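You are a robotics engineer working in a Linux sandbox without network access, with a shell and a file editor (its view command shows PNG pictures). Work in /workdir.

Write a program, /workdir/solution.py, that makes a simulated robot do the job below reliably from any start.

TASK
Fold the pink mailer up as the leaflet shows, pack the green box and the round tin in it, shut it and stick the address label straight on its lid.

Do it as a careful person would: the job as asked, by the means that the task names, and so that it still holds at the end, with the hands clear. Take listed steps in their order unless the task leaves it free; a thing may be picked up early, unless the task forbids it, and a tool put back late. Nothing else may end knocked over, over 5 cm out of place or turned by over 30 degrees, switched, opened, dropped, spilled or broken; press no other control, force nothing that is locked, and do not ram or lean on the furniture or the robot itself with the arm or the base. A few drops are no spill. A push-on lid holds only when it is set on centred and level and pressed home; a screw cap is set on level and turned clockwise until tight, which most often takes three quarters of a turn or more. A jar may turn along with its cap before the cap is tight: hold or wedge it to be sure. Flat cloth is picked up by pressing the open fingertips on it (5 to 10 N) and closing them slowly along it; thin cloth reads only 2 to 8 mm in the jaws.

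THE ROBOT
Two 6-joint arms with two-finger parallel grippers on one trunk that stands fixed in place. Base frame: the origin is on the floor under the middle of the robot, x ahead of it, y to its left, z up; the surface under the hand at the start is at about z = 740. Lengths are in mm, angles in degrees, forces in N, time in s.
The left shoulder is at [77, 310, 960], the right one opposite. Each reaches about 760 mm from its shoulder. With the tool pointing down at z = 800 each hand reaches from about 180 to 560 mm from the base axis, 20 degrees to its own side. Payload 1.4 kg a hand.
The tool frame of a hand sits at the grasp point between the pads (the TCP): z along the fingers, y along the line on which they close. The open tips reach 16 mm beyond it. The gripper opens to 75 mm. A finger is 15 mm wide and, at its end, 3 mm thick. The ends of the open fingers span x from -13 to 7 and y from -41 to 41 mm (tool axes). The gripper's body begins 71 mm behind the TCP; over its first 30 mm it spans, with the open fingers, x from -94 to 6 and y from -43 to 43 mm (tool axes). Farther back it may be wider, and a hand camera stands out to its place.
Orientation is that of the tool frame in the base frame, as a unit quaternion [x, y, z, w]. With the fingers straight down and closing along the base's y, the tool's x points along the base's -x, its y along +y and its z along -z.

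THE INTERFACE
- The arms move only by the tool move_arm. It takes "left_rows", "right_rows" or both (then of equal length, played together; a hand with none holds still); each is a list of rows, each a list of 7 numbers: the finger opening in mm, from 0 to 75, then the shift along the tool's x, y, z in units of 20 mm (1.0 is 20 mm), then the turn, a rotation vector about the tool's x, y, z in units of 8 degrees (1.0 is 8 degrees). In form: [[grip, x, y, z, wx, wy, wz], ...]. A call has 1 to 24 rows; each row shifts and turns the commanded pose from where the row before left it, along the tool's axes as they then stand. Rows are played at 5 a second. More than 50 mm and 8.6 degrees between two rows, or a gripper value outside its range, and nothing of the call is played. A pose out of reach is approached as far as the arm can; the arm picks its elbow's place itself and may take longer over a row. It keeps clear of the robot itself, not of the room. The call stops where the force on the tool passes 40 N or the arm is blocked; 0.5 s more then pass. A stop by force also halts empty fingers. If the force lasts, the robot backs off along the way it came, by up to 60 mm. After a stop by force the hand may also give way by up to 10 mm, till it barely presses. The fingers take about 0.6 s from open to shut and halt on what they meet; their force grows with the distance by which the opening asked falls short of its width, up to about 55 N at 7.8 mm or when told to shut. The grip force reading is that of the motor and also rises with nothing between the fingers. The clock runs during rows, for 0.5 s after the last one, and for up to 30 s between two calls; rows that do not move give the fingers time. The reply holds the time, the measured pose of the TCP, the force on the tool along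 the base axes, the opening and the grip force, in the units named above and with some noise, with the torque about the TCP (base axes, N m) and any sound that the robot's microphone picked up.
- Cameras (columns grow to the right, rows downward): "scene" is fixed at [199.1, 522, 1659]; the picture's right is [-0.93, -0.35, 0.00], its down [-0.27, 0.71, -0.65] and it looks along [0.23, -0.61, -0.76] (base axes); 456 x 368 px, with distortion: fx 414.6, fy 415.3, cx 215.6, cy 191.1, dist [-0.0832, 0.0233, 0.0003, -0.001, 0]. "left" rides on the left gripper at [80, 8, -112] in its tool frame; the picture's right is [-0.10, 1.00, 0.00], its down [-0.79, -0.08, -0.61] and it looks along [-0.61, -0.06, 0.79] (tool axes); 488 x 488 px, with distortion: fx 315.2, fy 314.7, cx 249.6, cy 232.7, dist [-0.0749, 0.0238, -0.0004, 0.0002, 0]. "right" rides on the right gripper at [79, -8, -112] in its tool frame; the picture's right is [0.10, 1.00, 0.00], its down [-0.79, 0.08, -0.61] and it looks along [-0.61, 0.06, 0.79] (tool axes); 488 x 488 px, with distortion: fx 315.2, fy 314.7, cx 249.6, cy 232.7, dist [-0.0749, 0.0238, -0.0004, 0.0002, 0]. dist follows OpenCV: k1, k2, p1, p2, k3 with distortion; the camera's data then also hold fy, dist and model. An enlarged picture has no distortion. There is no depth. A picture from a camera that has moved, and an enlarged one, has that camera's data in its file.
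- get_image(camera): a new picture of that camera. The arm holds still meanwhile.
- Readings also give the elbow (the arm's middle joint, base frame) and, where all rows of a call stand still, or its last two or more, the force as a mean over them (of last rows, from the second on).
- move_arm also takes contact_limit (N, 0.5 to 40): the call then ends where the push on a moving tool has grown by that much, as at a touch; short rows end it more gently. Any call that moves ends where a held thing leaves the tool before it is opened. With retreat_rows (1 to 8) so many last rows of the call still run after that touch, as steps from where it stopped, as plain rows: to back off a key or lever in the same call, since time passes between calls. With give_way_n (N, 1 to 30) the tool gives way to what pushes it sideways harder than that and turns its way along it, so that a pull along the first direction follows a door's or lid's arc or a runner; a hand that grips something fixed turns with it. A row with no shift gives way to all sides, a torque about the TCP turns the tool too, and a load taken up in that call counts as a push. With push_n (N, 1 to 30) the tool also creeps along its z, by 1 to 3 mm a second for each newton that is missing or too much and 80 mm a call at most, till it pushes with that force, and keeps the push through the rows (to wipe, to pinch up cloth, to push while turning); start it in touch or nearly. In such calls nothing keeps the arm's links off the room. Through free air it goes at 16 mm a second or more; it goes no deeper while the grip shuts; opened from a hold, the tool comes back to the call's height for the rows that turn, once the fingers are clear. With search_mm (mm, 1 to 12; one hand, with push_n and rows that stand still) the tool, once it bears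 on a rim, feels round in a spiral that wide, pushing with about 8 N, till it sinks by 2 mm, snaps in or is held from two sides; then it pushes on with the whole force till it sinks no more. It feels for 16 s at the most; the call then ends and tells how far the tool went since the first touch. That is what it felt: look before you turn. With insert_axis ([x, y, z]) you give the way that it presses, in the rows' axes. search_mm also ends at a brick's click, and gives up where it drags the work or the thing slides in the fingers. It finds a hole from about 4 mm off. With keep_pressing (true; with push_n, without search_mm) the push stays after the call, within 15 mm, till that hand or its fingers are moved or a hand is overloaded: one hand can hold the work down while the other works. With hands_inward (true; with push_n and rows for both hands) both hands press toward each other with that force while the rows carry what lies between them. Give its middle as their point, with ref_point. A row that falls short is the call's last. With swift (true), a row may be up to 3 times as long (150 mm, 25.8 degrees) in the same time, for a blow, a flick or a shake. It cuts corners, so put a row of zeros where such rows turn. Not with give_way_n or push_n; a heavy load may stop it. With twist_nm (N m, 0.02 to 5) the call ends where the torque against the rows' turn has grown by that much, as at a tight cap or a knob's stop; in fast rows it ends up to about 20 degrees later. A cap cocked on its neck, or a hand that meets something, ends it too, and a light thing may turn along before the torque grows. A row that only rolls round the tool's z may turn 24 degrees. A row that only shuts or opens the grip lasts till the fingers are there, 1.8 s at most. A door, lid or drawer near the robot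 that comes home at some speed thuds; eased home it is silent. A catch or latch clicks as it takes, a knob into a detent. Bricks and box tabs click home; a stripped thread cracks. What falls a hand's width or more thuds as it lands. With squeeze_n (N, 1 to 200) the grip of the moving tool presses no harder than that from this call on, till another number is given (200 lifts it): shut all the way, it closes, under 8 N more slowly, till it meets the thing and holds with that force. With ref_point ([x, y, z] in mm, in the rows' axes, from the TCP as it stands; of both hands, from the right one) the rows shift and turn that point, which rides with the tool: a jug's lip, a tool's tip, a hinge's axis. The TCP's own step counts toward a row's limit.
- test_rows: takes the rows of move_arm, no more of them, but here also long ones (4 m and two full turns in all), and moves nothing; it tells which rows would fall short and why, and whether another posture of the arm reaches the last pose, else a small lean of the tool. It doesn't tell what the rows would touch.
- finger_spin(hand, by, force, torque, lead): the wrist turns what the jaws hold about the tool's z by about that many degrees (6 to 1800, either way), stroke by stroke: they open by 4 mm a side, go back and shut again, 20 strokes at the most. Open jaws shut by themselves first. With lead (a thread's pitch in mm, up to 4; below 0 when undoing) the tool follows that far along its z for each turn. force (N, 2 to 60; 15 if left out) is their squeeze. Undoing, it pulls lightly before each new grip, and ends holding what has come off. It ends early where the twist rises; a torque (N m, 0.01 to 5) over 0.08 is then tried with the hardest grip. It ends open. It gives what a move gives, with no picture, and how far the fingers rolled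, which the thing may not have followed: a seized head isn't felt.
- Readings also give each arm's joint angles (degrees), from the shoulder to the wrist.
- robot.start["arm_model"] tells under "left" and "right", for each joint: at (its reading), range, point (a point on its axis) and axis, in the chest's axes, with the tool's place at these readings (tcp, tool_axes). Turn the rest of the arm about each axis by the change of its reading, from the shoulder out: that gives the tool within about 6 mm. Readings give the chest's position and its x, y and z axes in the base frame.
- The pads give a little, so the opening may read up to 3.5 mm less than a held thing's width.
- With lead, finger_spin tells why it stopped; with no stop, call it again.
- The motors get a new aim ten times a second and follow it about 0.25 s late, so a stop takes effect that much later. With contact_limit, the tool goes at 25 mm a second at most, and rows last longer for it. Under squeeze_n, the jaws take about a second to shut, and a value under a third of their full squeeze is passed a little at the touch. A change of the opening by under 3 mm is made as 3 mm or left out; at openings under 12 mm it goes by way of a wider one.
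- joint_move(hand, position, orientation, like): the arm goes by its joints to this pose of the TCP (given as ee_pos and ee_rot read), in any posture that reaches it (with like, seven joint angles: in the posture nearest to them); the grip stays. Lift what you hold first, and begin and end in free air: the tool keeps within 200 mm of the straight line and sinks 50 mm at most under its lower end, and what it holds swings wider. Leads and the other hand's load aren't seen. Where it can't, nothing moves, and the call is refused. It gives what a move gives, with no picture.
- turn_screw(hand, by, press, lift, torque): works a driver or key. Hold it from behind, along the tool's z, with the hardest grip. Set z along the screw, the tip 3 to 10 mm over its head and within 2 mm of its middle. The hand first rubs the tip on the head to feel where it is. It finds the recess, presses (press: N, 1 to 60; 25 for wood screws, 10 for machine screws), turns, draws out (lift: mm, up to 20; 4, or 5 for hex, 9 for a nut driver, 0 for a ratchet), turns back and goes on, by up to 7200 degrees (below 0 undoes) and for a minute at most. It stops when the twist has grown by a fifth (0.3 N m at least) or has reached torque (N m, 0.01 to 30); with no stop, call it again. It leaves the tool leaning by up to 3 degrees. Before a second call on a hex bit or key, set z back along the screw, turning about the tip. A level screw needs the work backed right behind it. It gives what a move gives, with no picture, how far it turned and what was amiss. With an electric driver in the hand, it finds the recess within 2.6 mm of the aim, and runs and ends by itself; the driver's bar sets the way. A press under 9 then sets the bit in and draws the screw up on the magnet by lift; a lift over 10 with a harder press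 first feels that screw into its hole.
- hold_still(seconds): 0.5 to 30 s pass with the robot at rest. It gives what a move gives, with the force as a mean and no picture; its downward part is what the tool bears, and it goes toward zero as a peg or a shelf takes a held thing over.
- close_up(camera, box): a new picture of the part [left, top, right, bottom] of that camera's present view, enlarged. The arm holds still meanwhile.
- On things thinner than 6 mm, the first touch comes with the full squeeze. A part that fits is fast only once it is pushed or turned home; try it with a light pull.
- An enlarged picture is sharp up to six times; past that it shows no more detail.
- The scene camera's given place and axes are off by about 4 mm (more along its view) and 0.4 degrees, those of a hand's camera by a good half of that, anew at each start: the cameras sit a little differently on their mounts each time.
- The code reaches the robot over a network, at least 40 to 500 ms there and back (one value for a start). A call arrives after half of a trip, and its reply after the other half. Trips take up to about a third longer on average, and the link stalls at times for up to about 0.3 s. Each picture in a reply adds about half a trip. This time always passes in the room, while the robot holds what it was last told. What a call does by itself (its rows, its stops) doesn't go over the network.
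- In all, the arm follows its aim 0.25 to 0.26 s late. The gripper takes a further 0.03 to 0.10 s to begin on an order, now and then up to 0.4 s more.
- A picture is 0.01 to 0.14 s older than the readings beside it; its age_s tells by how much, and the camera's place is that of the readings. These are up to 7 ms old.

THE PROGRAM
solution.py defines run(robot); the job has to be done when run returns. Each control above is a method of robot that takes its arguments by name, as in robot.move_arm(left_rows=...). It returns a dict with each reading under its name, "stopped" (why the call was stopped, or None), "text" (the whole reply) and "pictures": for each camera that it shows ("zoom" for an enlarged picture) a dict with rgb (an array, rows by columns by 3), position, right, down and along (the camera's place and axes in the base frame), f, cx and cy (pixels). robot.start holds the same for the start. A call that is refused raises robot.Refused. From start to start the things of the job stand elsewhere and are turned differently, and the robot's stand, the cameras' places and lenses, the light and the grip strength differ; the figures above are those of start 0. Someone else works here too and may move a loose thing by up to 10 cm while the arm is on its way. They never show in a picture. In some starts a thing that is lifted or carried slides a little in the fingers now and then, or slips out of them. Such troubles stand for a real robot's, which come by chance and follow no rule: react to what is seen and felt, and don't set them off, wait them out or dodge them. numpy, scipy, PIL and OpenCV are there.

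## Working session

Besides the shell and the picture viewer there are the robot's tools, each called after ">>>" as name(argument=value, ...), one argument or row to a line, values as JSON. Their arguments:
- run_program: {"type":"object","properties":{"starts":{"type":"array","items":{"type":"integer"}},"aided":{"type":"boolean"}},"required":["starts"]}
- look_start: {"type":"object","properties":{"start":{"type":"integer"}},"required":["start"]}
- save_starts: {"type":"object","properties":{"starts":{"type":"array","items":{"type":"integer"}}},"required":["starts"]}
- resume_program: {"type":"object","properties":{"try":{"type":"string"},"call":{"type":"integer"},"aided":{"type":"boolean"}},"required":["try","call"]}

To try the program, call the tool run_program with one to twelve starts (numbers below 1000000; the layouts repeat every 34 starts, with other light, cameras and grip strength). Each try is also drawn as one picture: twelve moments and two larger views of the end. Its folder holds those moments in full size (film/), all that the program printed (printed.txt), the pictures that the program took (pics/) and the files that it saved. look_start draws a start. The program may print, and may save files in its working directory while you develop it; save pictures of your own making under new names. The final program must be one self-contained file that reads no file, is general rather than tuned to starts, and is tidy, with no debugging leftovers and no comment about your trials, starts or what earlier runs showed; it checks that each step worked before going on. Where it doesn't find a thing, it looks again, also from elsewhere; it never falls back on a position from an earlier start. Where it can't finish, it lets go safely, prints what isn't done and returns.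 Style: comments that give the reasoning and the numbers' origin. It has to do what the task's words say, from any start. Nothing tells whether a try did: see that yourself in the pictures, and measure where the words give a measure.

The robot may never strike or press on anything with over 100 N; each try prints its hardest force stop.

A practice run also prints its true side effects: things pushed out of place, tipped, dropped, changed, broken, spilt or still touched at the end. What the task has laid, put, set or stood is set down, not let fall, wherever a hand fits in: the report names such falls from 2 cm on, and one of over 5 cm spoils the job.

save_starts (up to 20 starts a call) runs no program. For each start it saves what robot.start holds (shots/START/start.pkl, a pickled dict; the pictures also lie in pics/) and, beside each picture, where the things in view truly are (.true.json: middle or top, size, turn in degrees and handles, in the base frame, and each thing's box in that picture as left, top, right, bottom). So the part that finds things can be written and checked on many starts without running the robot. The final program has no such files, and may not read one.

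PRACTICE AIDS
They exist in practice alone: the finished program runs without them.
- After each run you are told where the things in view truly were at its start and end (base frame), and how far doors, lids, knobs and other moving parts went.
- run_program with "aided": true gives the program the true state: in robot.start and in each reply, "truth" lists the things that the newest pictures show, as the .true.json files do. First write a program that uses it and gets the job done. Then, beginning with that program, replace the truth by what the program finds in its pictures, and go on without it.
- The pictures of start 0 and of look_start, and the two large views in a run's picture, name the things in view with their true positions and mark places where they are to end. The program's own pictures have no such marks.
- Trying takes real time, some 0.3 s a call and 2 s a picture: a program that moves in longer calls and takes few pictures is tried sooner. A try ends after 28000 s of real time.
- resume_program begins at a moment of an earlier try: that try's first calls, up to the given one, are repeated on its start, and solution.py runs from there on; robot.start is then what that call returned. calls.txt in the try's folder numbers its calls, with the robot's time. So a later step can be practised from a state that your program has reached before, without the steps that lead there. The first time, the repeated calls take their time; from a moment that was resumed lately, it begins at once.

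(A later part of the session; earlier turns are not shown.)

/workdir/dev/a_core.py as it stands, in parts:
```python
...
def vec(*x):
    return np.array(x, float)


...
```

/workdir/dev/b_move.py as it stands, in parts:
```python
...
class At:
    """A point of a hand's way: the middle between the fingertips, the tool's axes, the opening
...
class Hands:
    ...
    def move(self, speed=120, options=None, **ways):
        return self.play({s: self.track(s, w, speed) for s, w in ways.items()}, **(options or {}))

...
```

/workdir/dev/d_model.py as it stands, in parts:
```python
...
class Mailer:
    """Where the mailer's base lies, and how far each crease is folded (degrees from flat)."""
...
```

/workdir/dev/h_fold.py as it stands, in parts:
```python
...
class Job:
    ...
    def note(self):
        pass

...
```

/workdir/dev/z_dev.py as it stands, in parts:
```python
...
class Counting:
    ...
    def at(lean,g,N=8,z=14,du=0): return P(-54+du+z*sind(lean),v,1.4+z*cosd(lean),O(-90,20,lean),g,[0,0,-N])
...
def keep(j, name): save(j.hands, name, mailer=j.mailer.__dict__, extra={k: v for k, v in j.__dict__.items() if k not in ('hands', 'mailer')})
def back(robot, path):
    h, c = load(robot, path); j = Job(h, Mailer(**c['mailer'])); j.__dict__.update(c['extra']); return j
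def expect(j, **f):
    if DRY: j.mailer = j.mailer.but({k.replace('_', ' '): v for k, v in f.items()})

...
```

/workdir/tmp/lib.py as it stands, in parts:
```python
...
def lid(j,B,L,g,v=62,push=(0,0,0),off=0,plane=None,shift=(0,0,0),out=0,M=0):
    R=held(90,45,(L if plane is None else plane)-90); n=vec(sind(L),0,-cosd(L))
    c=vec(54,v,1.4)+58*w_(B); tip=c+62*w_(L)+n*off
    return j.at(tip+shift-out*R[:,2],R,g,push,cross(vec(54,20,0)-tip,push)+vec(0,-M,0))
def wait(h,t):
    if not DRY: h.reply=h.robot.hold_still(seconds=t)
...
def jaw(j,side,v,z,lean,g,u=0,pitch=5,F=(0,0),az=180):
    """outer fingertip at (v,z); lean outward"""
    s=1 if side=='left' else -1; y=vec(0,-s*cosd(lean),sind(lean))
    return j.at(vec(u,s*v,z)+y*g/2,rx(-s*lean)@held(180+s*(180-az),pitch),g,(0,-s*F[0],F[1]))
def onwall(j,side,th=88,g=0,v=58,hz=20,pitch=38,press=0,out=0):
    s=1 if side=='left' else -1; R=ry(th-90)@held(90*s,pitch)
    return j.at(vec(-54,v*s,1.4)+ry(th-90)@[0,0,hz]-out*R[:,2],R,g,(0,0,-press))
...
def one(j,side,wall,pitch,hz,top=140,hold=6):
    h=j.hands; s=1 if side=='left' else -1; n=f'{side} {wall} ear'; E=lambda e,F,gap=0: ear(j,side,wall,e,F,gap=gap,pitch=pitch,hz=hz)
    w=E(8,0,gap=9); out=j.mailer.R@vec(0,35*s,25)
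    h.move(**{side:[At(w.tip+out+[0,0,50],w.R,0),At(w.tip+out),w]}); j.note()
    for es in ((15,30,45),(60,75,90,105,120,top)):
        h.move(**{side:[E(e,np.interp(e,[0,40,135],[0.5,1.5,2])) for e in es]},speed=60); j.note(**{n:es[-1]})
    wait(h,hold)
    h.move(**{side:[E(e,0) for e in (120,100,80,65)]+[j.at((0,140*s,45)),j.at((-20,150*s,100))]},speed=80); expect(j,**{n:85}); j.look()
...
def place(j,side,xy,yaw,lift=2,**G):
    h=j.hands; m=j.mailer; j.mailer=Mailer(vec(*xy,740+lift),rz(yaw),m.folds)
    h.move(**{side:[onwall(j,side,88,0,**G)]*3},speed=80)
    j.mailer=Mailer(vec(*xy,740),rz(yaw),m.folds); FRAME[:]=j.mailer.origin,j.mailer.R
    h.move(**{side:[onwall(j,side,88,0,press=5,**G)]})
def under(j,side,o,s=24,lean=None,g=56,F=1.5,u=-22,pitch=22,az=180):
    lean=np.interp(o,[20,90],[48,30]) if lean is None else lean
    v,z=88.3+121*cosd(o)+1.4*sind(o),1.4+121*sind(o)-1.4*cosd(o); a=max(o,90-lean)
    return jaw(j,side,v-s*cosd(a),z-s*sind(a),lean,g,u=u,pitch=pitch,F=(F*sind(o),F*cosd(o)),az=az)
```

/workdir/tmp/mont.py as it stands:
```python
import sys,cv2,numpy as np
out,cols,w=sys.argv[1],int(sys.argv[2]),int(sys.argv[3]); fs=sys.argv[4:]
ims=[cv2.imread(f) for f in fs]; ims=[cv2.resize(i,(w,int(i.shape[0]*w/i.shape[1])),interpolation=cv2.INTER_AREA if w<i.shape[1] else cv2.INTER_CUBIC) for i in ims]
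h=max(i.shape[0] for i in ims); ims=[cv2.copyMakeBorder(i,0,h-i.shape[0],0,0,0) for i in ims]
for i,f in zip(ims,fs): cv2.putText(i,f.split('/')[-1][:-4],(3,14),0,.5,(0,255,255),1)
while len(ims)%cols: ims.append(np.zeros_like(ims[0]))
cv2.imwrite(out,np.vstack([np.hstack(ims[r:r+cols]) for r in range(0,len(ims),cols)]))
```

```bash
cd /workdir; cat dev/d_model.py dev/h_fold.py dev/z_dev.py; cat mk.sh dry.sh last.sh
```

```text
CARD = 2.8  # thickness of the board
TABLE = 740.0


def arc(u, v, radius, start, end, n):
    return [(u + radius * cosd(a), v + radius * sind(a)) for a in np.linspace(start, end, n)]


def both(half):
    return half + [(u, -v) for u, v in half[::-1]]


def blank():
    """The mailer's panels, measured on pictures of the flat blank: u runs towards the lid, v to the
    left, from the middle of the base. Each is (parent, point on its crease, way out, outline)."""
    panels = {
        "base": (None, (0, 0), (1, 0), both([(-54, 88.3), (54, 88.3)])),
        "front": ("base", (-54, 0), (-1, 0), both([(-111.5, 85.3), (-54, 85.3)])),
        "back": ("base", (54, 0), (1, 0), both([(54, 85.3), (111.8, 85.3)])),
        "lid": ("back", (112, 0), (1, 0), both([(112, 77.5), (216, 77.5)])),
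        "tuck": ("lid", (216, 0), (1, 0), both([(216, 72.5)] + arc(250, 54, 18.5, 90, 0, 5))),
    }
    ear = [(57, 85.3), (57, 131), (61, 135), (94.5, 135), (108.5, 110.3), (110.3, 85.3)]
    wing = [(114, 77.5), (119, 92), (126, 102), (136, 110.5), (159, 126), (193, 126), (209, 77.5)]
    for side, s in (("left", 1), ("right", -1)):
        for name, parent, crease, outline in (
                ("front ear", "front", 85, [(-u, v) for u, v in ear]),
                ("back ear", "back", 85, ear),
                ("wing", "lid", 77, wing),
                ("outer", "base", 88.3, [(-55.5, 88.3), (-55.5, 146.3), (55.5, 146.3), (55.5, 88.3)]),
                ("top", side + " outer", 146.3, [(-51.2, 146.3), (-51, 153.1), (51, 153.1), (51.2, 146.3)]),
                ("inner", side + " top", 153.1, [(-51, 153.1), (-48.4, 209.4), (48.4, 209.4), (51, 153.1)])):
            panels[f"{side} {name}"] = (parent, (0, s * crease), (0, s), [(u, s * v) for u, v in outline])
    for name, (parent, point, out, outline) in panels.items():
        outline = np.array(outline, float)
        area = np.sum(outline[:, 0] * np.roll(outline[:, 1], -1) - outline[:, 1] * np.roll(outline[:, 0], -1))
        outline = outline[::1 if area > 0 else -1]
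        panels[name] = (parent, vec(*point, CARD / 2), vec(*out, 0), np.c_[outline, np.full(len(outline), CARD / 2)])
    return panels


PANELS = blank()


class Mailer:
    """Where the mailer's base lies, and how far each crease is folded (degrees from flat)."""

    def __init__(self, origin, R, folds=None):
        self.origin, self.R = np.array(origin, float), R
        self.folds = {name: 0.0 for name in PANELS} | (folds or {})

    def but(self, folds):
        return Mailer(self.origin, self.R, self.folds | folds)

    def at(self, u, v, z):
        return self.origin + self.R @ [u, v, z]

    def frames(self):
        """For each panel (R, t), which take a point of the flat blank to where it now is."""
        out = {}
        for name, (parent, point, way, _) in PANELS.items():
            R, t = out.get(parent, (self.R, self.origin))
            folded = R @ turn(cross(way, UP) * self.folds[name])
            out[name] = folded, t + R @ point - folded @ point
        return out

    def gaps(self, spheres):
        """Each panel's least distance from the spheres."""
        out = {}
        for name, (R, t) in self.frames().items():
            outline = PANELS[name][3]
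            normals = unit(cross(np.roll(outline, -1, 0) - outline, UP))
            p = (spheres[:, :3] - t) @ R
            beside = np.maximum((p @ normals.T - (outline * normals).sum(1)).max(1), 0)
            out[name] = (np.hypot(beside, p[:, 2] - CARD / 2) - spheres[:, 3]).min() - CARD / 2
        return out


def held(az, pitch=0.0, lean=0.0):
    """A hand's orientation in the mailer's axes: its camera's side faces the bearing az, its top
    is tipped by pitch towards that side, and the whole leans by lean towards az + 90."""
    return rz(az) @ rx(-lean) @ ry(pitch) @ DOWN @ rz(180)


class Job:
    chunk = 99

    def __init__(self, hands, mailer):
        self.hands, self.mailer = hands, mailer

    def at(self, point, R=None, grip=None, push=(0, 0, 0), twist=(0, 0, 0)):
        """A way point given in the mailer's axes."""
        M = self.mailer.R
        return At(self.mailer.at(*point), None if R is None else M @ R, grip, M @ push, M @ twist)

    def pinch(self, side, panel, edge, bearing, az, pitch, lean=48, press=16, squeeze=5, shove=3, dwell=0):
        """Starts a crease with one hand. One fingertip presses the board inside the crease, the other
        squeezes the panel's edge (at `edge`, from the bearing `bearing`), and the hand leans over the
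        first fingertip, so that friction lifts the edge. Tells whether the edge stayed in the jaws."""
        hands = self.hands
        hinge, out = PANELS[panel][1:3]
        axis, across = cross(out, UP), vec(cosd(bearing), sind(bearing), 0)
        start = self.mailer.folds[panel]
        if "top" in panel:
            start += self.mailer.folds[panel.replace("top", "inner")]
            hinge = hinge + 3.4 * out

        def rim(angle):
            return hinge + turn(axis * angle) @ (vec(*edge, CARD / 2) - hinge)

        inner = vec(*rim(start)[:2], CARD) - 74.5 * across
        x = cross(UP, across)
        x *= np.sign(x @ [cosd(az), sind(az), 0])
        level = held(np.degrees(np.arctan2(x[1], x[0])), pitch)
        upright = turn(axis * -2) @ level
        above = rim(start)[2] - 0.3  # how far up the outer finger the edge lies
        middle = inner + 37.5 * across - [0, 0, 4]
        land = middle + 5 * across
        hands.move(**{side: [self.at(land + [0, 0, above + 30], turn(axis * -3) @ level, 75), self.at(land + [0, 0, 12])]},
                   options=dict(squeeze_n=200))
        slide = self.at(middle, push=-7 * across - 5 * UP)
        hold = -press * UP - shove * across
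        down = self.at(middle, upright, 75, hold, cross(-25 * across, -press * UP))
        hands.move(**{side: [self.at(land - [0, 0, 2]), self.at(land, push=-5 * UP), slide, slide]}, speed=40)
        hands.move(**{side: [down]})
        hands.move(**{side: [At(down.tip, down.R, 45, down.push, down.twist)] * 2}, options=dict(squeeze_n=squeeze))
        way = []
        for angle in np.arange(start + 2, 135, 4.0):
            span = rim(angle) - inner
            flat = np.hypot(span @ out, span[2])
            tilt = np.degrees(np.arctan2(span[2], span @ out) - np.arcsin((above - 1.2) / flat))
            if tilt > lean:
                break
            Q = turn(axis * tilt)
            width = span @ (Q @ across)
            middle = inner + Q @ across * width / 2
            lift = 2 * turn(axis * angle) @ UP
            way.append(self.at(middle - [0, 0, 2], Q @ upright, 30, hold, cross(inner - middle, hold) + cross(span, lift)))
        hands.move(**{side: way + [way[-1]] * int(5 * dwell)}, speed=40)
        self.note()
        caught = hands.width(side) > width - 14
        # Lean back the same way and let the card spring back between the fingers.
        width = hands.goal[side].grip = hands.width(side)
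        back = [At(w.tip, w.R, width + (75 - width) * f, w.push, w.twist) for w, f in zip(way[::-2], np.linspace(0, 1, len(way[::-2])))]
        hands.move(**{side: back + [down, self.at(land + [0, 0, 6]), self.at((*land[:2], 60))]}, options=dict(squeeze_n=200))
        return caught

    def on_lid(self, back, lid, grip, out=0.0, push=(0, 0, 0)):
        """The left hand astride the lid, 72 mm above its crease, when the back wall and the lid
        stand at these angles to the table; drawn back along its fingers by `out`."""
        R = held(90, 45, lid - 90)
        point = vec(54 + 58 * cosd(back) + 72 * cosd(lid), 45, 1.4 + 58 * sind(back) + 72 * sind(lid))
        return self.at(point - out * R[:, 2], R, grip, push)

    def on_front(self, angle, grip, press=0.0, v=-40, pitch=25):
        """The right hand's fingertips 14 mm above the front crease, the wall at this angle."""
        return self.at((-54 - 14 * cosd(angle), v, 1.4 + 14 * sind(angle)), held(-90, pitch, angle - 90), grip, (0, 0, -press))

    def note(self):
        pass

    def hold_base(self, side, u, v, pitch=15, press=22, grip=75):
        R = held(90 if side == "left" else -90, pitch)
        return [self.at((u, v, 60), R, grip), self.at((u, v, 12))], [self.at((u, v, -3)), self.at((u, v, -2), push=(0, 0, -press))]


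# ---------------------------------------------------------------- development aids
import pickle, os, json, sys, traceback
np.set_printoptions(precision=1, suppress=True, linewidth=220)
_log = open('log.txt', 'w', buffering=1)
def log(*a): print(*a, file=_log)
SHORT = {'front wall':'F','back wall':'B','lid':'lid','tuck flap':'tuck'}
for _s in ('left','right'):
    for _n,_k in (('front ear','fe'),('back ear','be'),('outer wall','o'),('wall top','t'),('inner wall','i'),('lid wing','w')): SHORT[f'{_s} {_n}'] = _s[0].upper()+_k
def truth_line(r):
    out = []
    for t in r.get('truth') or []:
        n = t['name']
        if n == 'pink mailer': out.insert(0, f"M{t['centre']} {t['yaw']+90} tilt {t['tilt']}")
        elif n[12:] in SHORT and n.startswith('pink') and abs(t['now']) > 0.6: out.append(f"{SHORT[n[12:]]}={t['now']:.0f}")
        elif n in ('green box','round tin','address label') and os.environ.get('ITEMS'): out.append(f"{n[:5]}{t['centre']} {t['yaw']} {t['tilt']}")
    return ' '.join(out)
class Counting:
    def __init__(s, robot, n=0): s._r = robot; s.n = n; s.start = robot.start; s.Refused = robot.Refused; s.truth = None
    def __getattr__(s, k):
        f = getattr(s._r, k)
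        def g(**kw):
            r = f(**kw); s.n += 1
            if r.get('truth'): s.truth = r['truth']
            for line in r['text'].split('\n'):
                if k in ('move_arm','joint_move','hold_still') and not line.startswith(('t:','stops so far','left_','right_','left joints','right joints','chest')): log('    !', line[:230])
            return r
        return g
FRAME = [np.zeros(3), np.eye(3)]
def _trace(self, sides):
    o, M = FRAME
    for s in sides:
        p, Rr = self.pose(s); a = self.goal[s].tip
        log(f"#{self.robot.n} {self.reply['t']} {s[0].upper()} at {M.T@(p-o)} d {M.T@(p-a)} r {M.T@turn_of(Rr@self.goal[s].R.T)} F {M.T@self.force(s)}{' w %.1f g %.1f'%(self.width(s),self.reply[s+'_grip_force']) if self.width(s) else ''}", self.reply['stopped'] or '')
Hands.trace = _trace
def shot(h, centre=None, half=200, cam='scene', tag=''):
    sc = h.robot.start.get('pictures', {}).get('scene') or SCENE[0]
    if cam == 'scene':
        d = np.array([sc['right'], sc['down'], sc['along']]) @ ((FRAME[0] + [0,0,40] if centre is None else centre) - sc['position'])
        x, y, w = sc['cx'] + sc['f']*d[0]/d[2], sc['cy'] + sc['f']*d[1]/d[2], sc['f']*half/d[2]
        r = h.robot.close_up(camera='scene', box=[max(0,x-w), max(0,y-w*.8), min(455,x+w), min(367,y+w*.8)]); p = r['pictures']['zoom']
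    else:
        r = h.robot.get_image(camera=cam); p = r['pictures'][cam]
    cv2.imwrite(f'v{h.robot.n:03d}{tag}.png', p['rgb'][..., ::-1])
    log(f'#{h.robot.n} shot {tag}', truth_line(r))
    return r
SCENE = [None]
def cached(robot, n):
    h = Hands(Counting(robot)); c = pickle.load(open(f'/workdir/dev/cal{n}.pkl', 'rb'))
    for s in SIDES: h.arm[s].errors = c[s]
    FRAME[:] = c['frame']; SCENE[0] = robot.start['pictures']['scene']
    for s in SIDES: h.anchor(s)
    return h
def save(h, name, **extra):
    d = {k: v for k, v in h.__dict__.items() if k != 'robot'}
    d['arm'] = {s: a.__dict__ for s, a in h.arm.items()}; d['goal'] = {s: a.__dict__ for s, a in h.goal.items()}
    pickle.dump(dict(h=d, frame=FRAME, scene=SCENE[0], n=h.robot.n, **extra), open(name + '.pkl', 'wb')); log('SAVED', name, 'call', h.robot.n)
def load(robot, path):
    c = pickle.load(open('/workdir/runs/' + path + '.pkl', 'rb')); h = Hands.__new__(Hands); h.__dict__.update(c['h']); h.robot = Counting(robot, c['n'])
    h.arm = {}; h.goal = {s: At(**d) for s, d in c['h']['goal'].items()}
    for s in SIDES: h.arm[s] = Arm.__new__(Arm); h.arm[s].__dict__.update(c['h']['arm'][s])
    FRAME[:] = c['frame']; SCENE[0] = c['scene']
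    return h, c
def W(u, v, z): return FRAME[0] + FRAME[1] @ [u, v, z]
def A(z, x): return FRAME[1] @ axes(z, x)
TABLE = 740.0
OBST = {'feeder': Block(vec(443,-295,0)+rz(-103)@[0,43,0], -103, (118,120,76)), 'label': Block((443,-295), -103, (60,80,76))}
_play = Hands.play
def play_checked(self, tracks, **options):
    n = max(len(t) for t in tracks.values()); worst = [99, 99, 999]; near = {}
    for k in sorted(set(range(0, n, 2)) | {n-1}):
        st = {s: (tracks[s][min(k, len(tracks[s])-1)] if s in tracks else (self.aim[s], self.joints(s), self.goal[s])) for s in SIDES}
        S = {s: arm_spheres(self.arm[s], st[s][0], st[s][2].grip, real=False) for s in SIDES}
        worst[0] = min(worst[0], *[body_gap(S[s]) for s in tracks]); worst[1] = min(worst[1], sphere_gap(S['left'], S['right']))
        S = {s: arm_spheres(self.arm[s], st[s][1], st[s][2].grip) for s in SIDES}; worst[2] = min(worst[2], sphere_gap(S['left'], S['right']))
    for k in sorted(set(range(0, n, 2)) | {n-1}):
        for s in tracks:
            t = tracks[s][min(k, len(tracks[s])-1)]; S = arm_spheres(self.arm[s], t[1], t[2].grip)
            for name, b in OBST.items(): near[name] = min(near.get(name, 99), b.gap(S))
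    if any(v < 10 for v in near.values()): log('    TIGHT', *[f'{k} {v:.0f}' for k, v in near.items() if v < 10])
    if worst[0] < 14 or worst[1] < 12 or worst[2] < 25: log('    TIGHT body %.0f arms %.0f real %.0f' % tuple(worst))
    if DRY:
        for s in tracks:
            self.aim[s], q, self.goal[s] = tracks[s][-1]; self.reply = dict(self.reply); self.reply[s+'_joint angles'] = np.insert(q, 2, 0)
        self.robot.n += 1; log('#%d' % self.robot.n, *[f'{s[0]} {FRAME[1].T@(self.goal[s].tip-FRAME[0])} q {self.aim[s].round()}' for s in tracks]); return None
    return _play(self, tracks, **options)
Hands.play = play_checked
DRY = bool(os.environ.get('DRY'))
if DRY:
    def shot(*a, **k): pass
    def _anchor(self, side): self.aim[side] = self.joints(side); self.goal[side] = At(*self.pose(side), self.goal[side].grip)
    Hands.anchor = _anchor
def P(u, v, z, R=None, g=None, f=(0,0,0), t=(0,0,0)): return At(W(u,v,z), R, g, FRAME[1] @ np.array(f, float), FRAME[1] @ np.array(t, float))
def tipshot(h, side, half=60, tag=''):
    if DRY: return
    r = h.robot.close_up(camera=side, box=[249-half, 185-half, 249+half, 185+half]); cv2.imwrite(f'v{h.robot.n:03d}{tag}.png', r['pictures']['zoom']['rgb'][..., ::-1]); log(f'#{h.robot.n} shot', truth_line(r))
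def park(s): return At(vec(250, 430 if s=='left' else -480, 950), DOWN, 75)
def peek(h, tag=''):
    if DRY: return
    r = h.robot.close_up(camera='scene', box=_box(h, 170)); cv2.imwrite(f'v{h.robot.n:03d}{tag}.png', r['pictures']['zoom']['rgb'][..., ::-1]); log(f'#{h.robot.n}   >>', truth_line(r))
def _box(h, half):
    sc = SCENE[0]; d = np.array([sc['right'], sc['down'], sc['along']]) @ (FRAME[0] + [0,0,40] - sc['position'])
    x, y, w = sc['cx'] + sc['f']*d[0]/d[2], sc['cy'] + sc['f']*d[1]/d[2], sc['f']*half/d[2]
    return [max(0,x-w), max(0,y-w*.8), min(455,x+w), min(367,y+w*.8)]
def O(az, pitch=0, lean=0):
    """camera side at azimuth az (mailer frame); pitch: top towards camera side; lean: top towards az+90"""
    return FRAME[1] @ rz(az) @ rx(-lean) @ ry(pitch) @ np.diag([1., -1, -1])
def T(h, name): return next((t for t in h.robot.truth if t['name'] == ('pink mailer ' + name).strip()), None)
def sync(h):
    if DRY: return
    peek(h); m = T(h, ''); yaw = m['yaw'] + 90
    for a, b in (('left inner wall', 'right inner wall'), ('left back ear', 'right back ear'), ('left front ear', 'right front ear')):
        if T(h, a) and T(h, b):
            d = np.subtract(T(h, a)['centre'], T(h, b)['centre']); y2 = np.degrees(np.arctan2(-d[0], d[1]))
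            if abs(y2 - yaw) < 0.9: yaw = y2; break
    FRAME[:] = [vec(*m['centre'][:2], 740), rz(yaw)]
def pinch(h, side, H, out, L, th0, lean, az, pitch=0, d=None, N=24, squeeze=14, show=True, hover=20):
    """H: hinge point (u,v); out: azimuth of flap"""
    o = vec(cosd(out), sind(out), 0); H = vec(*H, 1.4)
    d = 70 - L*cosd(th0) if d is None else d
    I = H - d*o + [0,0,1.4]; s = max(L*sind(th0) - 1.4, -2.5) + 1.4
    sg = np.sign(-o @ [cosd(az+90), sind(az+90), 0])
    def st(th, g, n, lift=1):
        E = H + L*(cosd(th)*o + sind(th)*UP); D = np.linalg.norm(E-I)
        phi = np.degrees(np.arctan2((E-I)[2], (E-I)@o) - np.arcsin(min(s/D,.98))); y = cosd(phi)*o + sind(phi)*UP
        mid = I + y*np.sqrt(max(D*D - s*s,1))/2
        return phi, P(*mid, O(az, pitch, sg*phi), g, [0,0,-n], cross(I-mid, [0,0,-n]) + lift*cross(E-I, 2*(cosd(th)*UP - sind(th)*o)))
    R = O(az, pitch, -sg*1.5); m = I + 37.5*o
    h.move(**{side: [P(*m[:2], L*sind(th0)+hover, R, 75), P(*m[:2], 10)]}, options=dict(squeeze_n=200))
    h.move(**{side: [P(*m[:2], 2), P(*m[:2], 2, f=[0,0,-N], t=cross(-25*o, [0,0,-N]))]}, speed=40)
    g = h.goal[side]
    h.move(**{side: [At(g.tip, g.R, 0, g.push, g.twist)]*5}, options=dict(squeeze_n=squeeze))
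    way = []
    for th in np.arange(th0+2, 135, 4.):
        phi, at = st(th, 0, N)
        if phi > lean: break
        way.append(at)
    log('   to theta', th-4)
    h.move(**{side: way}, speed=40)
    if show: peek(h)
    g = way[-1]
    h.move(**{side: [At(g.tip, g.R, 75, g.push, g.twist)]*2 + [At(g.tip + [0,0,3], g.R), P(*m[:2], 65, R)]}, options=dict(squeeze_n=200))

NAMES = {'front':'front wall','back':'back wall','lid':'lid','tuck':'tuck flap'}
for _s in SIDES:
    for _a,_b in (('front ear','front ear'),('back ear','back ear'),('outer','outer wall'),('top','wall top'),('inner','inner wall'),('wing','lid wing')): NAMES[f'{_s} {_a}'] = f'{_s} {_b}'
def check(h, side, at, m, q=None):
    """offline: reach and gaps of one pose"""
    q, mar = h.arm[side].solve(at.tip - TIP*at.R[:,2], at.R, h.aim[side] if q is None else q)
    S = arm_spheres(h.arm[side], q, at.grip or 0); g = m.gaps(S)
    return q, S, f"q{q.round()} mar {mar:.0f} body {body_gap(S):.0f} table {(S[:,2]-S[:,3]).min()-740:.0f} " + ' '.join(f'{k}:{v:.0f}' for k, v in g.items() if v < 6)
def front(h, v=-30, keep=True):
    th = 0
    for k in range(2):
        pinch(h,'right',(-54,v),180,57.5,th,48,-90,8,show=False); sync(h)
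        th = (20+15*k) if DRY else T(h,'front wall')['now']
    def at(lean,g,N=8,z=14,du=0): return P(-54+du+z*sind(lean),v,1.4+z*cosd(lean),O(-90,20,lean),g,[0,0,-N])
    h.move(right=[P(-76,v,50,O(-90,20,0),75),P(-76,v,3),P(-76,v,3,f=[0,0,-12])],speed=80)
    h.move(right=[P(-66,v,3,g=35,f=[0,0,-12]),P(-56,v,3,g=10,f=[0,0,-12]),at(0,12,0),at(0,0,0),at(0,0,0)],options=dict(squeeze_n=50),speed=50)
    h.move(right=[at(46,0,8)],speed=50); peek(h)
    h.move(right=[at(0,0,3)],speed=50); peek(h)
def _look(self):
    h = self.hands
    if not DRY:
        sync(h); folds = dict(self.mailer.folds)
        for k, n in NAMES.items():
            if T(h, n): folds[k] = T(h, n)['now']
        self.mailer = Mailer(FRAME[0], FRAME[1], folds)
    else: FRAME[:] = self.mailer.origin, self.mailer.R
Job.look = _look
Job.note = lambda self: peek(self.hands)
def job(robot, n=5):
    h = cached(robot, n); return Job(h, Mailer(*FRAME))
def keep(j, name): save(j.hands, name, mailer=j.mailer.__dict__, extra={k: v for k, v in j.__dict__.items() if k not in ('hands', 'mailer')})
def back(robot, path):
    h, c = load(robot, path); j = Job(h, Mailer(**c['mailer'])); j.__dict__.update(c['extra']); return j
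def expect(j, **f):
    if DRY: j.mailer = j.mailer.but({k.replace('_', ' '): v for k, v in f.items()})

def gaps(j, side, ats, folds={}):
    q = j.hands.aim[side]
    for at in ats:
        q, S, t = check(j.hands, side, at, j.mailer.but(folds), q); log('   chk', t)

def touch(j, m=None, tag=''):
    """non-fingertip parts near the mailer"""
    h = j.hands; m = m or j.mailer
    for s in SIDES:
        S = arm_spheres(h.arm[s], h.joints(s), h.goal[s].grip); H = hand_spheres(h.goal[s].grip)
        body = np.r_[H[:, 2] < -25, np.ones(len(S) - len(H), bool)]
        g = {k: v for k, v in m.gaps(S[body]).items() if v < 2 and not (k == 'front' and v > -3 and h.goal[s].grip < 3)}; t = (S[body, 2] - S[body, 3]).min() - 740
        if g or t < 10: log(f'    NEAR{tag} {s[0].upper()}', ' '.join(f'{k}:{v:.0f}' for k, v in g.items()), f'table {t:.0f}' if t < 10 else '')
def true_mailer(j):
    h = j.hands; folds = dict(j.mailer.folds); m = T(h, '')
    for k, n in NAMES.items():
        if T(h, n): folds[k] = T(h, n)['now']
    if not T(h, 'back wall') and T(h, 'lid') and m:
        d = rz(-m['yaw'] - 90) @ (np.subtract(T(h, 'lid')['centre'], m['centre'])); folds['back'] = np.degrees(np.arctan2(d[2], d[0] - 54)) - folds['lid'] * 0.47
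    return Mailer(vec(*m['centre'][:2], 740), rz(m['yaw'] + 90), folds) if m else j.mailer.but(folds)
def _note(self, **f):
    expect(self, **f)
    if DRY: touch(self)
    else: peek(self.hands); touch(self, true_mailer(self))
Job.note = _note
def _look(self):
    h = self.hands
    if not DRY:
        peek(h); m = true_mailer(self); FRAME[:] = m.origin, m.R; self.mailer = m
    else: FRAME[:] = self.mailer.origin, self.mailer.R
Job.look = _look
def away(s): return At(vec(130, 560 if s=='left' else -560, 990), rz(60 if s=='left' else -60) @ DOWN, 75)
def w_(a): return vec(cosd(a), 0, sind(a))
#!/bin/bash
# usage: mk.sh  (experiment text on stdin)
cd /workdir; cat > dev/exp.py; cat dev/[a-y]_*.py dev/z_dev.py dev/exp.py > solution.py; python3 -m py_compile solution.py
#!/bin/bash
# usage: dry.sh START : kinematic dry run of solution.py
mkdir -p /workdir/tmp/dry; cd /workdir/tmp/dry; DRY=1 python3 -c "
import pickle,runpy
class R: start=pickle.load(open('/workdir/shots/$1/start.pkl','rb')); Refused=RuntimeError
try: runpy.run_path('/workdir/solution.py')['run'](R())
except Exception as e:
    import traceback; print(traceback.format_exc()[-600:])
"; if [ -z "$2" ]; then grep -A1 TIGHT log.txt | grep -v '^--'; tail -1 log.txt; else cat log.txt; fi
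#!/bin/bash
# usage: last.sh [cols width] : print log of newest run, montage of its v*.png into tmp/a.png
cd /workdir; d=$(ls -dt runs/*/ | head -1); echo $d; tail -${3:-60} $d/log.txt; ls $d/v*.png >/dev/null 2>&1 && python3 tmp/mont.py tmp/a.png ${1:-4} ${2:-400} $d/v*.png; date +%T
```

>>> resume_program(
  try="runs/051_start5",
  call=97,
  aided=true,
)

```text
start 5: the program ran to its end; ended at 262 s after 39 calls; force stops 0; side effects: mo mailer front is still touched; picture: runs/052_start5/film.png
truly, at the start (base frame, mm): pink mailer middle [338.0, -79.0, 741.0], turned -88.0 degrees; green box middle [502.0, 187.0, 749.0], turned -137.0 degrees; pink mailer inside top [342.0, -79.0, 743.0], turned -88.0 degrees; round tin middle [325.0, 218.0, 748.0], turned -100.0 degrees; address label middle [443.0, -295.0, 815.0], turned -103.0 degrees; pink mailer left front ear middle [252.0, 26.0, 741.0], turned to -0.0 degrees (shut 90.0, open 0.0); pink mailer left wall top middle [332.0, 70.0, 741.0], turned to 0.0 degrees (shut 90.0, open 0.0); pink mailer left inner wall middle [331.0, 102.0, 741.0], turned to 0.0 degrees (shut 90.0, open 0.0); pink mailer left outer wall middle [333.0, 38.0, 741.0], turned to -0.0 degrees (shut 90.0, open 0.0); pink mailer right front ear middle [260.0, -191.0, 741.0], turned to -0.0 degrees (shut 90.0, open 0.0); pink mailer right outer wall middle [342.0, -197.0, 741.0], turned to -0.0 degrees (shut 90.0, open 0.0); pink mailer front wall middle [255.0, -82.0, 741.0], turned to 0.0 degrees (shut 90.0, open 0.0); pink mailer right wall top middle [343.0, -229.0, 741.0], turned to 0.0 degrees (shut 90.0, open 0.0); pink mailer left back ear middle [415.0, 32.0, 741.0], turned to 0.0 degrees (shut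 90.0, open 0.0); pink mailer right inner wall middle [344.0, -261.0, 741.0], turned to 0.0 degrees (shut 90.0, open 0.0); pink mailer right back ear middle [423.0, -185.0, 741.0], turned to 0.0 degrees (shut 90.0, open 0.0)
truly, at the end (base frame, mm): pink mailer middle [351.0, -22.0, 742.0], turned -92.0 degrees; green box middle [502.0, 187.0, 749.0], turned -137.0 degrees; pink mailer inside top [355.0, -22.0, 743.0], turned -92.0 degrees; address label middle [443.0, -295.0, 815.0], turned -103.0 degrees; pink mailer left front ear middle [299.0, 89.0, 769.0], turned to -7.0 degrees (shut 90.0, open 0.0); pink mailer right inner wall middle [345.0, -177.0, 807.0], turned to 1.4 degrees (shut 90.0, open 0.0); pink mailer front wall middle [297.0, -20.0, 770.0], turned to 88.8 degrees (shut 90.0, open 0.0); pink mailer left outer wall middle [356.0, 95.0, 742.0], turned to 0.5 degrees (shut 90.0, open 0.0); pink mailer right wall top middle [346.0, -155.0, 784.0], turned to 1.4 degrees (shut 90.0, open 0.0); pink mailer left wall top middle [358.0, 127.0, 742.0], turned to 0.9 degrees (shut 90.0, open 0.0); pink mailer left back ear middle [419.0, 83.0, 768.0], turned to 4.4 degrees (shut 90.0, open 0.0); pink mailer right front ear middle [281.0, -125.0, 769.0], turned to -26.9 degrees (shut 90.0, open 0.0); pink mailer right outer wall middle [347.0, -132.0, 762.0], turned to 43.9 degrees (shut 90.0, open 0.0); pink mailer left inner wall middle [359.0, 159.0, 743.0], turned to 0.4 degrees (shut 90.0, open 0.0); pink mailer back wall middle [416.0, -25.0, 768.0], turned to 67.6 degrees (shut 90.0, open 0.0); pink mailer right back ear middle [390.0, -113.0, 776.0], turned to 80.5 degrees (shut 90.0, open 0.0)
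truly, parts that move: pink mailer left front ear turns from 90 (shut) to 0 (open) degrees: -0 at the start, -22.8 to -0 on the way, -7 at the end; pink mailer left wall top turns from 90 (shut) to 0 (open) degrees: 0 at the start, 0 to 1 on the way, 0.9 at the end; pink mailer left inner wall turns from 90 (shut) to 0 (open) degrees: 0 at the start, 0 to 0.4 on the way, 0.4 at the end; pink mailer left outer wall turns from 90 (shut) to 0 (open) degrees: -0 at the start, -0 to 0.5 on the way, 0.5 at the end; pink mailer right front ear turns from 90 (shut) to 0 (open) degrees: -0 at the start, -52 to -0 on the way, -26.9 at the end; pink mailer right outer wall turns from 90 (shut) to 0 (open) degrees: -0 at the start, -0 to 83.2 on the way, 43.9 at the end; pink mailer front wall turns from 90 (shut) to 0 (open) degrees: 0 at the start, 0 to 144.5 on the way, 88.8 at the end; pink mailer right wall top turns from 90 (shut) to 0 (open) degrees: 0 at the start, 0 to 14.3 on the way, 1.4 at the end
```

```bash
cd /workdir; ./last.sh 5 320 200
```

```text
runs/052_start5/
#98 195.7 R at [ -61.1 -137.7  108.2] d [-1.1  2.3 -1.8] r [-0.  -0.1  0.1] F [ 1.6  1.8 -1.2] w 30.4 g 0.1 
#99 199.3 L at [ 17.5 136.3  98.7] d [-0.6  1.7 -2.9] r [0.1 1.9 0.2] F [-0.2 -0.8 -3.1] w 38.4 g 0.0 
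#100 201.6 L at [-56.1  61.   25.2] d [-0.   3.   3.9] r [0.1 1.5 0.3] F [-2.7  3.9  2.4] w 29.6 g 0.0 
#101 203.4 L at [-54.9  60.5  24.5] d [-0.2  2.5  3.1] r [-0.   1.2  0.3] F [-2.4  4.1  7. ] w 2.2 g 51.1 
#102   >> M[359.0, -82.0, 741.0] -2.0 tilt 0 Lfe=-9 F=89 Rfe=-10 Lt=1 Lbe=4 B=65
#103 205.6 L at [-105.6  110.9   26.1] d [ 0.1 -0.5  2.7] r [-0.   1.4  0.2] F [ 1.  -1.8 -0.5] w 2.2 g 50.8 
#104 206.7 L at [-56.4  58.9  24.7] d [-1.7  0.9  3.3] r [0.  1.7 0.1] F [-2.   1.   2.2] w 2.2 g 50.9 
#105   >> M[310.0, -28.0, 741.0] 0.0 tilt 0 Lfe=-9 F=89 Lt=1 Lbe=4 Rfe=-10 B=65
#106 209.1 R at [ -56.4 -125.4   15.8] d [ 5.7 -0.9  0.5] r [-0.6 -1.3 -0.1] F [ 1.3 -2.2  3.3] 
#107   >> M[310.0, -28.0, 741.0] 0.0 tilt 0 Rfe=-22 Lfe=-9 F=89 Lt=1 Lbe=4 Rbe=-1
    NEAR L left front ear:-1 
#108 210.7 R at [ -18.5 -107.9   20.5] d [13.3  8.5  4.9] r [ 1.7 -3.   0.6] F [-3.   0.2  0.2] 
#109   >> M[310.0, -28.0, 741.0] 0.0 tilt 0 Lfe=-9 Rfe=-10 F=89 Rbe=-1 Lt=1 Lbe=4
    NEAR L left front ear:-1 
#110 212.9 R at [-32.5 -54.3  18.1] d [-7.6  5.7  2.4] r [1.2 1.4 1.4] F [ 0.9 -0.4  0.5] 
#111   >> M[310.0, -28.0, 741.0] 0.0 tilt 0 Lfe=-9 Rfe=-10 F=89 Lt=1 Rbe=-1 B=65 Lbe=4
    NEAR L left front ear:-1 
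#113 223.7 R at [ -21.  -148.4   97.8] d [-1.   1.6 -2.2] r [-0.4 -0.3  0.1] F [ 2.6  0.8 -1.4] 
#114   >> M[310.0, -28.0, 741.0] 0.0 tilt 0 Lfe=-9 F=89 Lt=1 Rfe=-10 Lbe=4 Rbe=-1
    TIGHT label 8
#115 226.3 R at [  80.5 -133.    11.3] d [15.1 -8.5  4.2] r [-1.5 -2.7 -1.1] F [ 0.9 -6.   4.3] 
#116   >> M[310.0, -27.0, 741.0] 1.0 tilt 0 Lfe=-8 Rbe=-12 F=90 Lt=1 Lbe=4
    NEAR L left front ear:-2 
#117 228.1 R at [  60.  -131.2   21. ] d [ 22.  -14.8   1.1] r [-2.9 -4.1 -2.1] F [ 6.1 -7.6  3.9] 
#118   >> M[310.0, -26.0, 741.0] 1.0 tilt 0 Lfe=-7 Rbe=14 F=90 Lt=1 Rfe=-10 Lbe=4
    NEAR L left front ear:-2 
#119 230.3 R at [ 43.6 -53.5  25.6] d [9.9 4.  3.7] r [ 0.7 -2.4  0.7] F [-2.6 -1.6  1.5] 
#120   >> M[314.0, -20.0, 742.0] 3.0 tilt 0 Rbe=136 Lfe=-6 F=91 B=68 Rfe=-10 Lt=1
    NEAR L left front ear:-2 
#122 241.3 R at [ -20.6 -148.9   98.8] d [-0.6  1.1 -1.2] r [-0.2 -0.   0.5] F [ 0.5  1.  -1.4] 
#123   >> M[313.0, -21.0, 742.0] 3.0 tilt 0 Lfe=-6 F=91 Lt=1 Rfe=-10 Lbe=4 Rbe=80
SAVED s0 call 123
#124 243.1 L at [-10.7  63.3  26.1] d [0.7 0.9 2.7] r [0.2 1.1 0.4] F [-1.5 -0.   0.6] w 2.2 g 51.0 
#125 244.1 L at [-55.6  59.4  24.3] d [-0.9  1.4  2.9] r [0.4 1.4 0.3] F [-2.3  1.2  4.5] w 2.2 g 51.3 
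#126   >> M[349.0, -22.0, 742.0] -3.0 tilt 0 Lfe=-7 F=89 Rfe=-10 Lt=1 Lbe=4 B=68
SAVED s1 call 126
    TIGHT body 6 arms 99 real 192
#127 248.3 L at [-54.3  59.8  50.7] d [ 0.4  1.8 -0.6] r [0.3 1.7 0.3] F [ 0.3 -1.  -0.6] w 2.2 g 51.1 
#127 248.3 R at [ -18.1 -205.4   33.8] d [3.9 3.3 1.9] r [ 0.1 -0.9  0.7] F [-0.3 -1.6  2.3] w 55.9 g 0.1 
    TIGHT body 7 arms 99 real 208
#128 249.9 R at [ -15.2 -172.7   26.6] d [ 6.8 -2.  -1.2] r [-1.4 -1.  -0.4] F [ 1.3 -5.8  4.4] w 56.0 g 0.9 
#129   >> M[349.0, -20.0, 754.0] -2.0 tilt 12 Ri=1 Lfe=-7 Rt=1 F=77 Ro=3 Rfe=-10 Lt=1 Rbe=80 Lbe=4
#130 251.7 L at [-54.4  60.3  23.8] d [0.3 2.3 2.4] r [0.4 1.2 0.5] F [0.7 1.7 5.9] w 2.2 g 51.4 
#131   >> M[351.0, -22.0, 742.0] -2.0 tilt 0 Ri=3 Lfe=-7 Rt=4 F=89 Ro=8 Rfe=-10 Lt=1 Rbe=80 Lbe=4
    NEAR L left front ear:-1 
    TIGHT body 10 arms 62 real 68
#132 255.3 R at [-17.9 -63.4 112.2] d [ 4.1 -1.3 -0.2] r [-1.  -1.5 -0.5] F [ 0.2 -5.3  0.1] w 56.0 g 0.7 
#133   >> M[351.0, -22.0, 742.0] -2.0 tilt 1 Lfe=-7 Ri=12 F=90 Rt=14 Ro=82 Lt=1 Rfe=-50 Rbe=86 Lbe=4
    NEAR L left front ear:-1 
#135 261.7 R at [ -22.9 -193.    89.6] d [-0.9  2.8 -1.5] r [ 0.  -0.1  0.4] F [ 0.7  1.  -1.3] w 49.9 g 0.1 
#136   >> M[351.0, -22.0, 742.0] -2.0 tilt 0 Lfe=-7 Ri=1 F=89 Rt=1 Lt=1 Lbe=4 Rfe=-27 Ro=44 B=68
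SAVED s2 call 136
16:02:10
```

View /workdir/tmp/a.png

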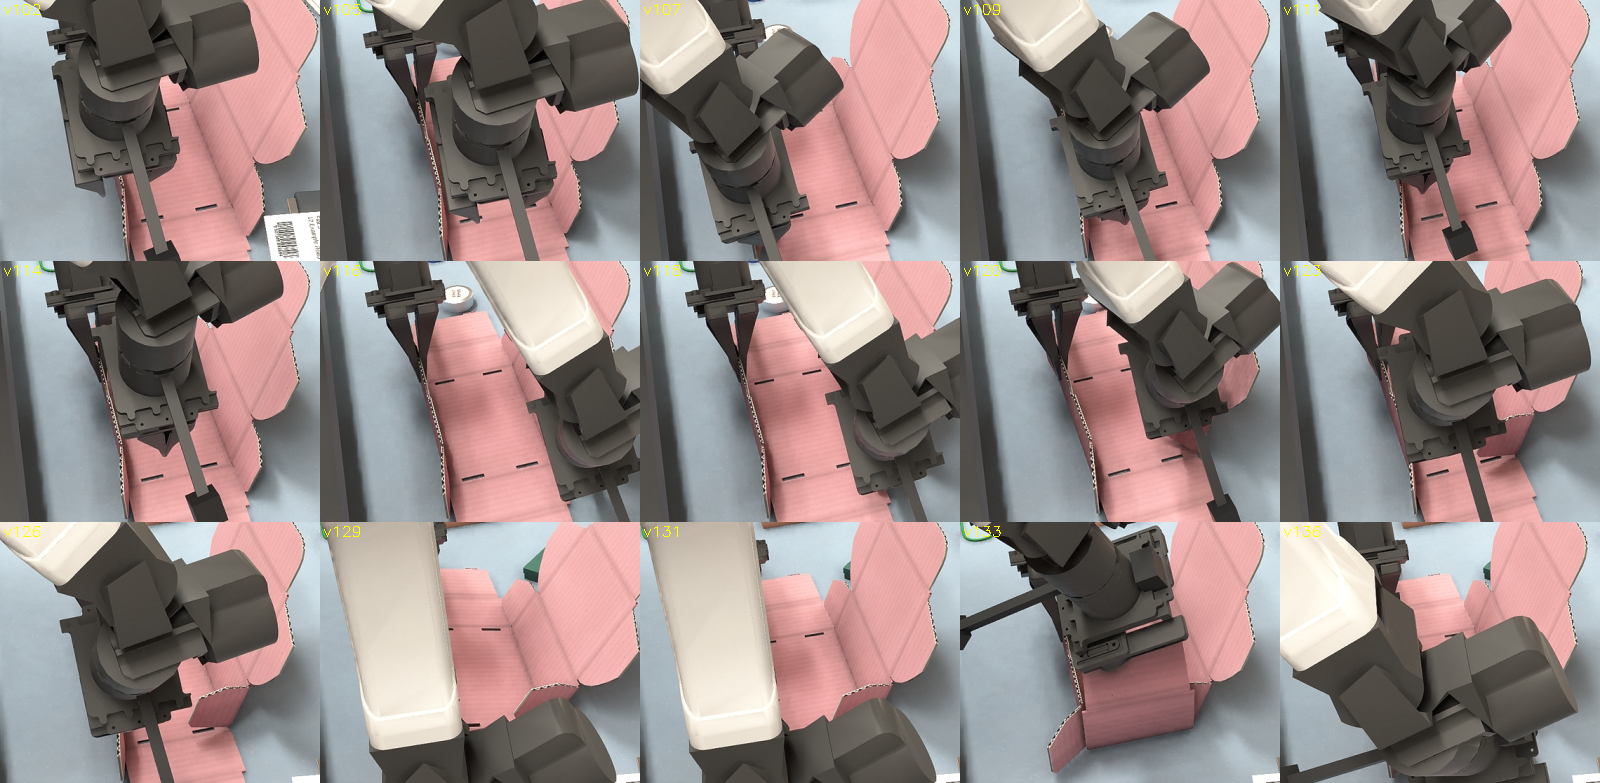

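```bash
cd /workdir; python3 - <<'E'
s=open('tmp/lib.py').read()
s=s.replace("w=E(8,0,gap=9); out=j.mailer.R@vec(0,35*s,25)","e0=j.mailer.folds[n]; w=E(e0,0,gap=11); out=j.mailer.R@vec(0,35*s,25)")
s=s.replace("for es in ((15,30,45),","for es in ((e0+5,15,30,45),")
open('tmp/lib.py','w').write(s)
E
cat tmp/lib.py - <<'E' | ./mk.sh
def run(robot):
    j=back(robot,'052_start5/s0'); h=j.hands
    one(j,'right','front',32,14,top=140,hold=7)
    place(j,'left',(350,-20),-3); j.look(); keep(j,'s1')
    m=j.mailer; j.mailer=Mailer(m.origin+[0,0,30],m.R,m.folds); up=onwall(j,'left',88,0); j.mailer=m
    w=under(j,'right',11,F=0); out=m.R@vec(0,-38,4)
    h.move(left=[up],right=[At(w.tip+out+[0,0,70],w.R,56),At(w.tip+out)]); h.move(right=[w],speed=60); j.note()
    h.move(left=[onwall(j,'left',88,0),onwall(j,'left',88,0,press=5)],speed=50); j.note(right_outer=11)
    h.move(right=[under(j,'right',o) for o in range(20,95,12)],speed=90); j.note(right_outer=90); wait(h,3)
    h.move(right=[under(j,'right',o,F=0) for o in (75,60,45,38)]+[jaw(j,'right',215,75,40,50,u=-22,pitch=22)]); expect(j,right_outer=50); j.look(); keep(j,'s2')
    h.move(left=[onwall(j,'left',86,30),onwall(j,'left',86,30,out=90),j.at((40,170,190))]); j.look()
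    B=j.mailer.folds['back']
    h.move(left=[lid(j,B,B,60,plane=88,shift=(8,0,0),out=80),lid(j,B,B,60,plane=88,shift=(8,0,0))]); j.note()
    h.move(left=[lid(j,B,B,30,plane=88),lid(j,B+4,B+10,0,plane=84),lid(j,B+4,B+10,0,plane=84)],options=dict(squeeze_n=200)); j.note()
    h.move(left=[lid(j,95,80,0,push=(0,0,-7))],speed=50); expect(j,back=90,lid=-10); j.look(); keep(j,'s3')
E
./dry.sh 5
```

```text
    TIGHT body 7 arms 99 real 163
#130 l [-54.7  58.   51.4] q [ 40.  13. 138.  -2.  61. -44.] r [ -22.  -208.8   31.9] q [-14.  22. 154. -18.  46.   6.]
    TIGHT body 8 arms 99 real 206
#131 r [ -22.  -170.8   27.9] q [ -4.  23. 158. -33.  50.  19.]
    TIGHT body 11 arms 62 real 67
#133 r [-22.  -62.1 112.4] q [ 33.  -1. 141.   1.  83.  42.]
SAVED s3 call 138
```

>>> resume_program(
  try="runs/052_start5",
  call=123,
  aided=true,
)

```text
start 5: the program ran to its end; ended at 292 s after 34 calls; force stops 0; side effects: mo mailer lid is still touched; mo mailer left dust is still touched; picture: runs/053_start5/film.png
truly, at the start (base frame, mm): pink mailer middle [338.0, -79.0, 741.0], turned -88.0 degrees; green box middle [502.0, 187.0, 749.0], turned -137.0 degrees; pink mailer inside top [342.0, -79.0, 743.0], turned -88.0 degrees; round tin middle [325.0, 218.0, 748.0], turned -100.0 degrees; address label middle [443.0, -295.0, 815.0], turned -103.0 degrees; pink mailer left front ear middle [252.0, 26.0, 741.0], turned to -0.0 degrees (shut 90.0, open 0.0); pink mailer left wall top middle [332.0, 70.0, 741.0], turned to 0.0 degrees (shut 90.0, open 0.0); pink mailer left inner wall middle [331.0, 102.0, 741.0], turned to 0.0 degrees (shut 90.0, open 0.0); pink mailer left outer wall middle [333.0, 38.0, 741.0], turned to -0.0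 degrees (shut 90.0, open 0.0); pink mailer right front ear middle [260.0, -191.0, 741.0], turned to -0.0 degrees (shut 90.0, open 0.0); pink mailer right outer wall middle [342.0, -197.0, 741.0], turned to -0.0 degrees (shut 90.0, open 0.0); pink mailer front wall middle [255.0, -82.0, 741.0], turned to 0.0 degrees (shut 90.0, open 0.0); pink mailer right wall top middle [343.0, -229.0, 741.0], turned to 0.0 degrees (shut 90.0, open 0.0); pink mailer left back ear middle [415.0, 32.0, 741.0], turned to 0.0 degrees (shut 90.0, open 0.0); pink mailer right inner wall middle [344.0, -261.0, 741.0], turned to 0.0 degrees (shut 90.0, open 0.0); pink mailer right back ear middle [423.0, -185.0, 741.0], turned to 0.0 degrees (shut 90.0, open 0.0)
truly, at the end (base frame, mm): pink mailer middle [357.0, -24.0, 741.0], turned -92.0 degrees; green box middle [502.0, 187.0, 749.0], turned -137.0 degrees; pink mailer inside top [361.0, -24.0, 743.0], turned -92.0 degrees; round tin middle [325.0, 218.0, 748.0], turned -100.0 degrees; address label middle [443.0, -295.0, 815.0], turned -103.0 degrees; pink mailer left lid wing middle [426.0, 72.0, 852.0], turned to 3.7 degrees (shut 90.0, open 0.0); pink mailer lid middle [423.0, -26.0, 851.0], turned to -0.3 degrees (shut 90.0, open 0.0); pink mailer tuck flap middle [432.0, -27.0, 929.0], turned to 1.1 degrees (shut 90.0, open 0.0); pink mailer left back ear middle [417.0, 82.0, 769.0], turned to 4.5 degrees (shut 90.0, open 0.0); pink mailer right inner wall middle [350.0, -205.0, 742.0], turned to -0.1 degrees (shut 90.0, open 0.0); pink mailer right wall top middle [351.0, -173.0, 742.0], turned to -0.0 degrees (shut 90.0, open 0.0); pink mailer back wall middle [414.0, -26.0, 770.0], turned to 83.9 degrees (shut 90.0, open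 0.0); pink mailer right outer wall middle [352.0, -141.0, 742.0], turned to 0.5 degrees (shut 90.0, open 0.0); pink mailer right front ear middle [322.0, -106.0, 771.0], turned to 92.5 degrees (shut 90.0, open 0.0); pink mailer left outer wall middle [362.0, 94.0, 742.0], turned to 0.6 degrees (shut 90.0, open 0.0); pink mailer right lid wing middle [419.0, -125.0, 852.0], turned to 0.0 degrees (shut 90.0, open 0.0)
truly, parts that move: pink mailer left front ear turns from 90 (shut) to 0 (open) degrees: -0 at the start, -10.1 to -0 on the way, -7 at the end; pink mailer left wall top turns from 90 (shut) to 0 (open) degrees: 0 at the start, 0 to 0.9 on the way, 0.8 at the end; pink mailer left inner wall turns from 90 (shut) to 0 (open) degrees: 0 at the start, 0 to 0.4 on the way, 0.4 at the end; pink mailer left outer wall turns from 90 (shut) to 0 (open) degrees: -0 at the start, -0 to 0.6 on the way, 0.6 at the end; pink mailer right front ear turns from 90 (shut) to 0 (open) degrees: -0 at the start, -21.9 to 156.7 on the way, 92.5 at the end; pink mailer right outer wall turns from 90 (shut) to 0 (open) degrees: -0 at the start, -0 to 0.8 on the way, 0.5 at the end; pink mailer front wall turns from 90 (shut) to 0 (open) degrees: 0 at the start, 0 to 90.8 on the way, 88 at the end; pink mailer right wall top turns from 90 (shut) to 0 (open) degrees: 0 at the start, 0 to 0 on the way, -0 at the end
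```

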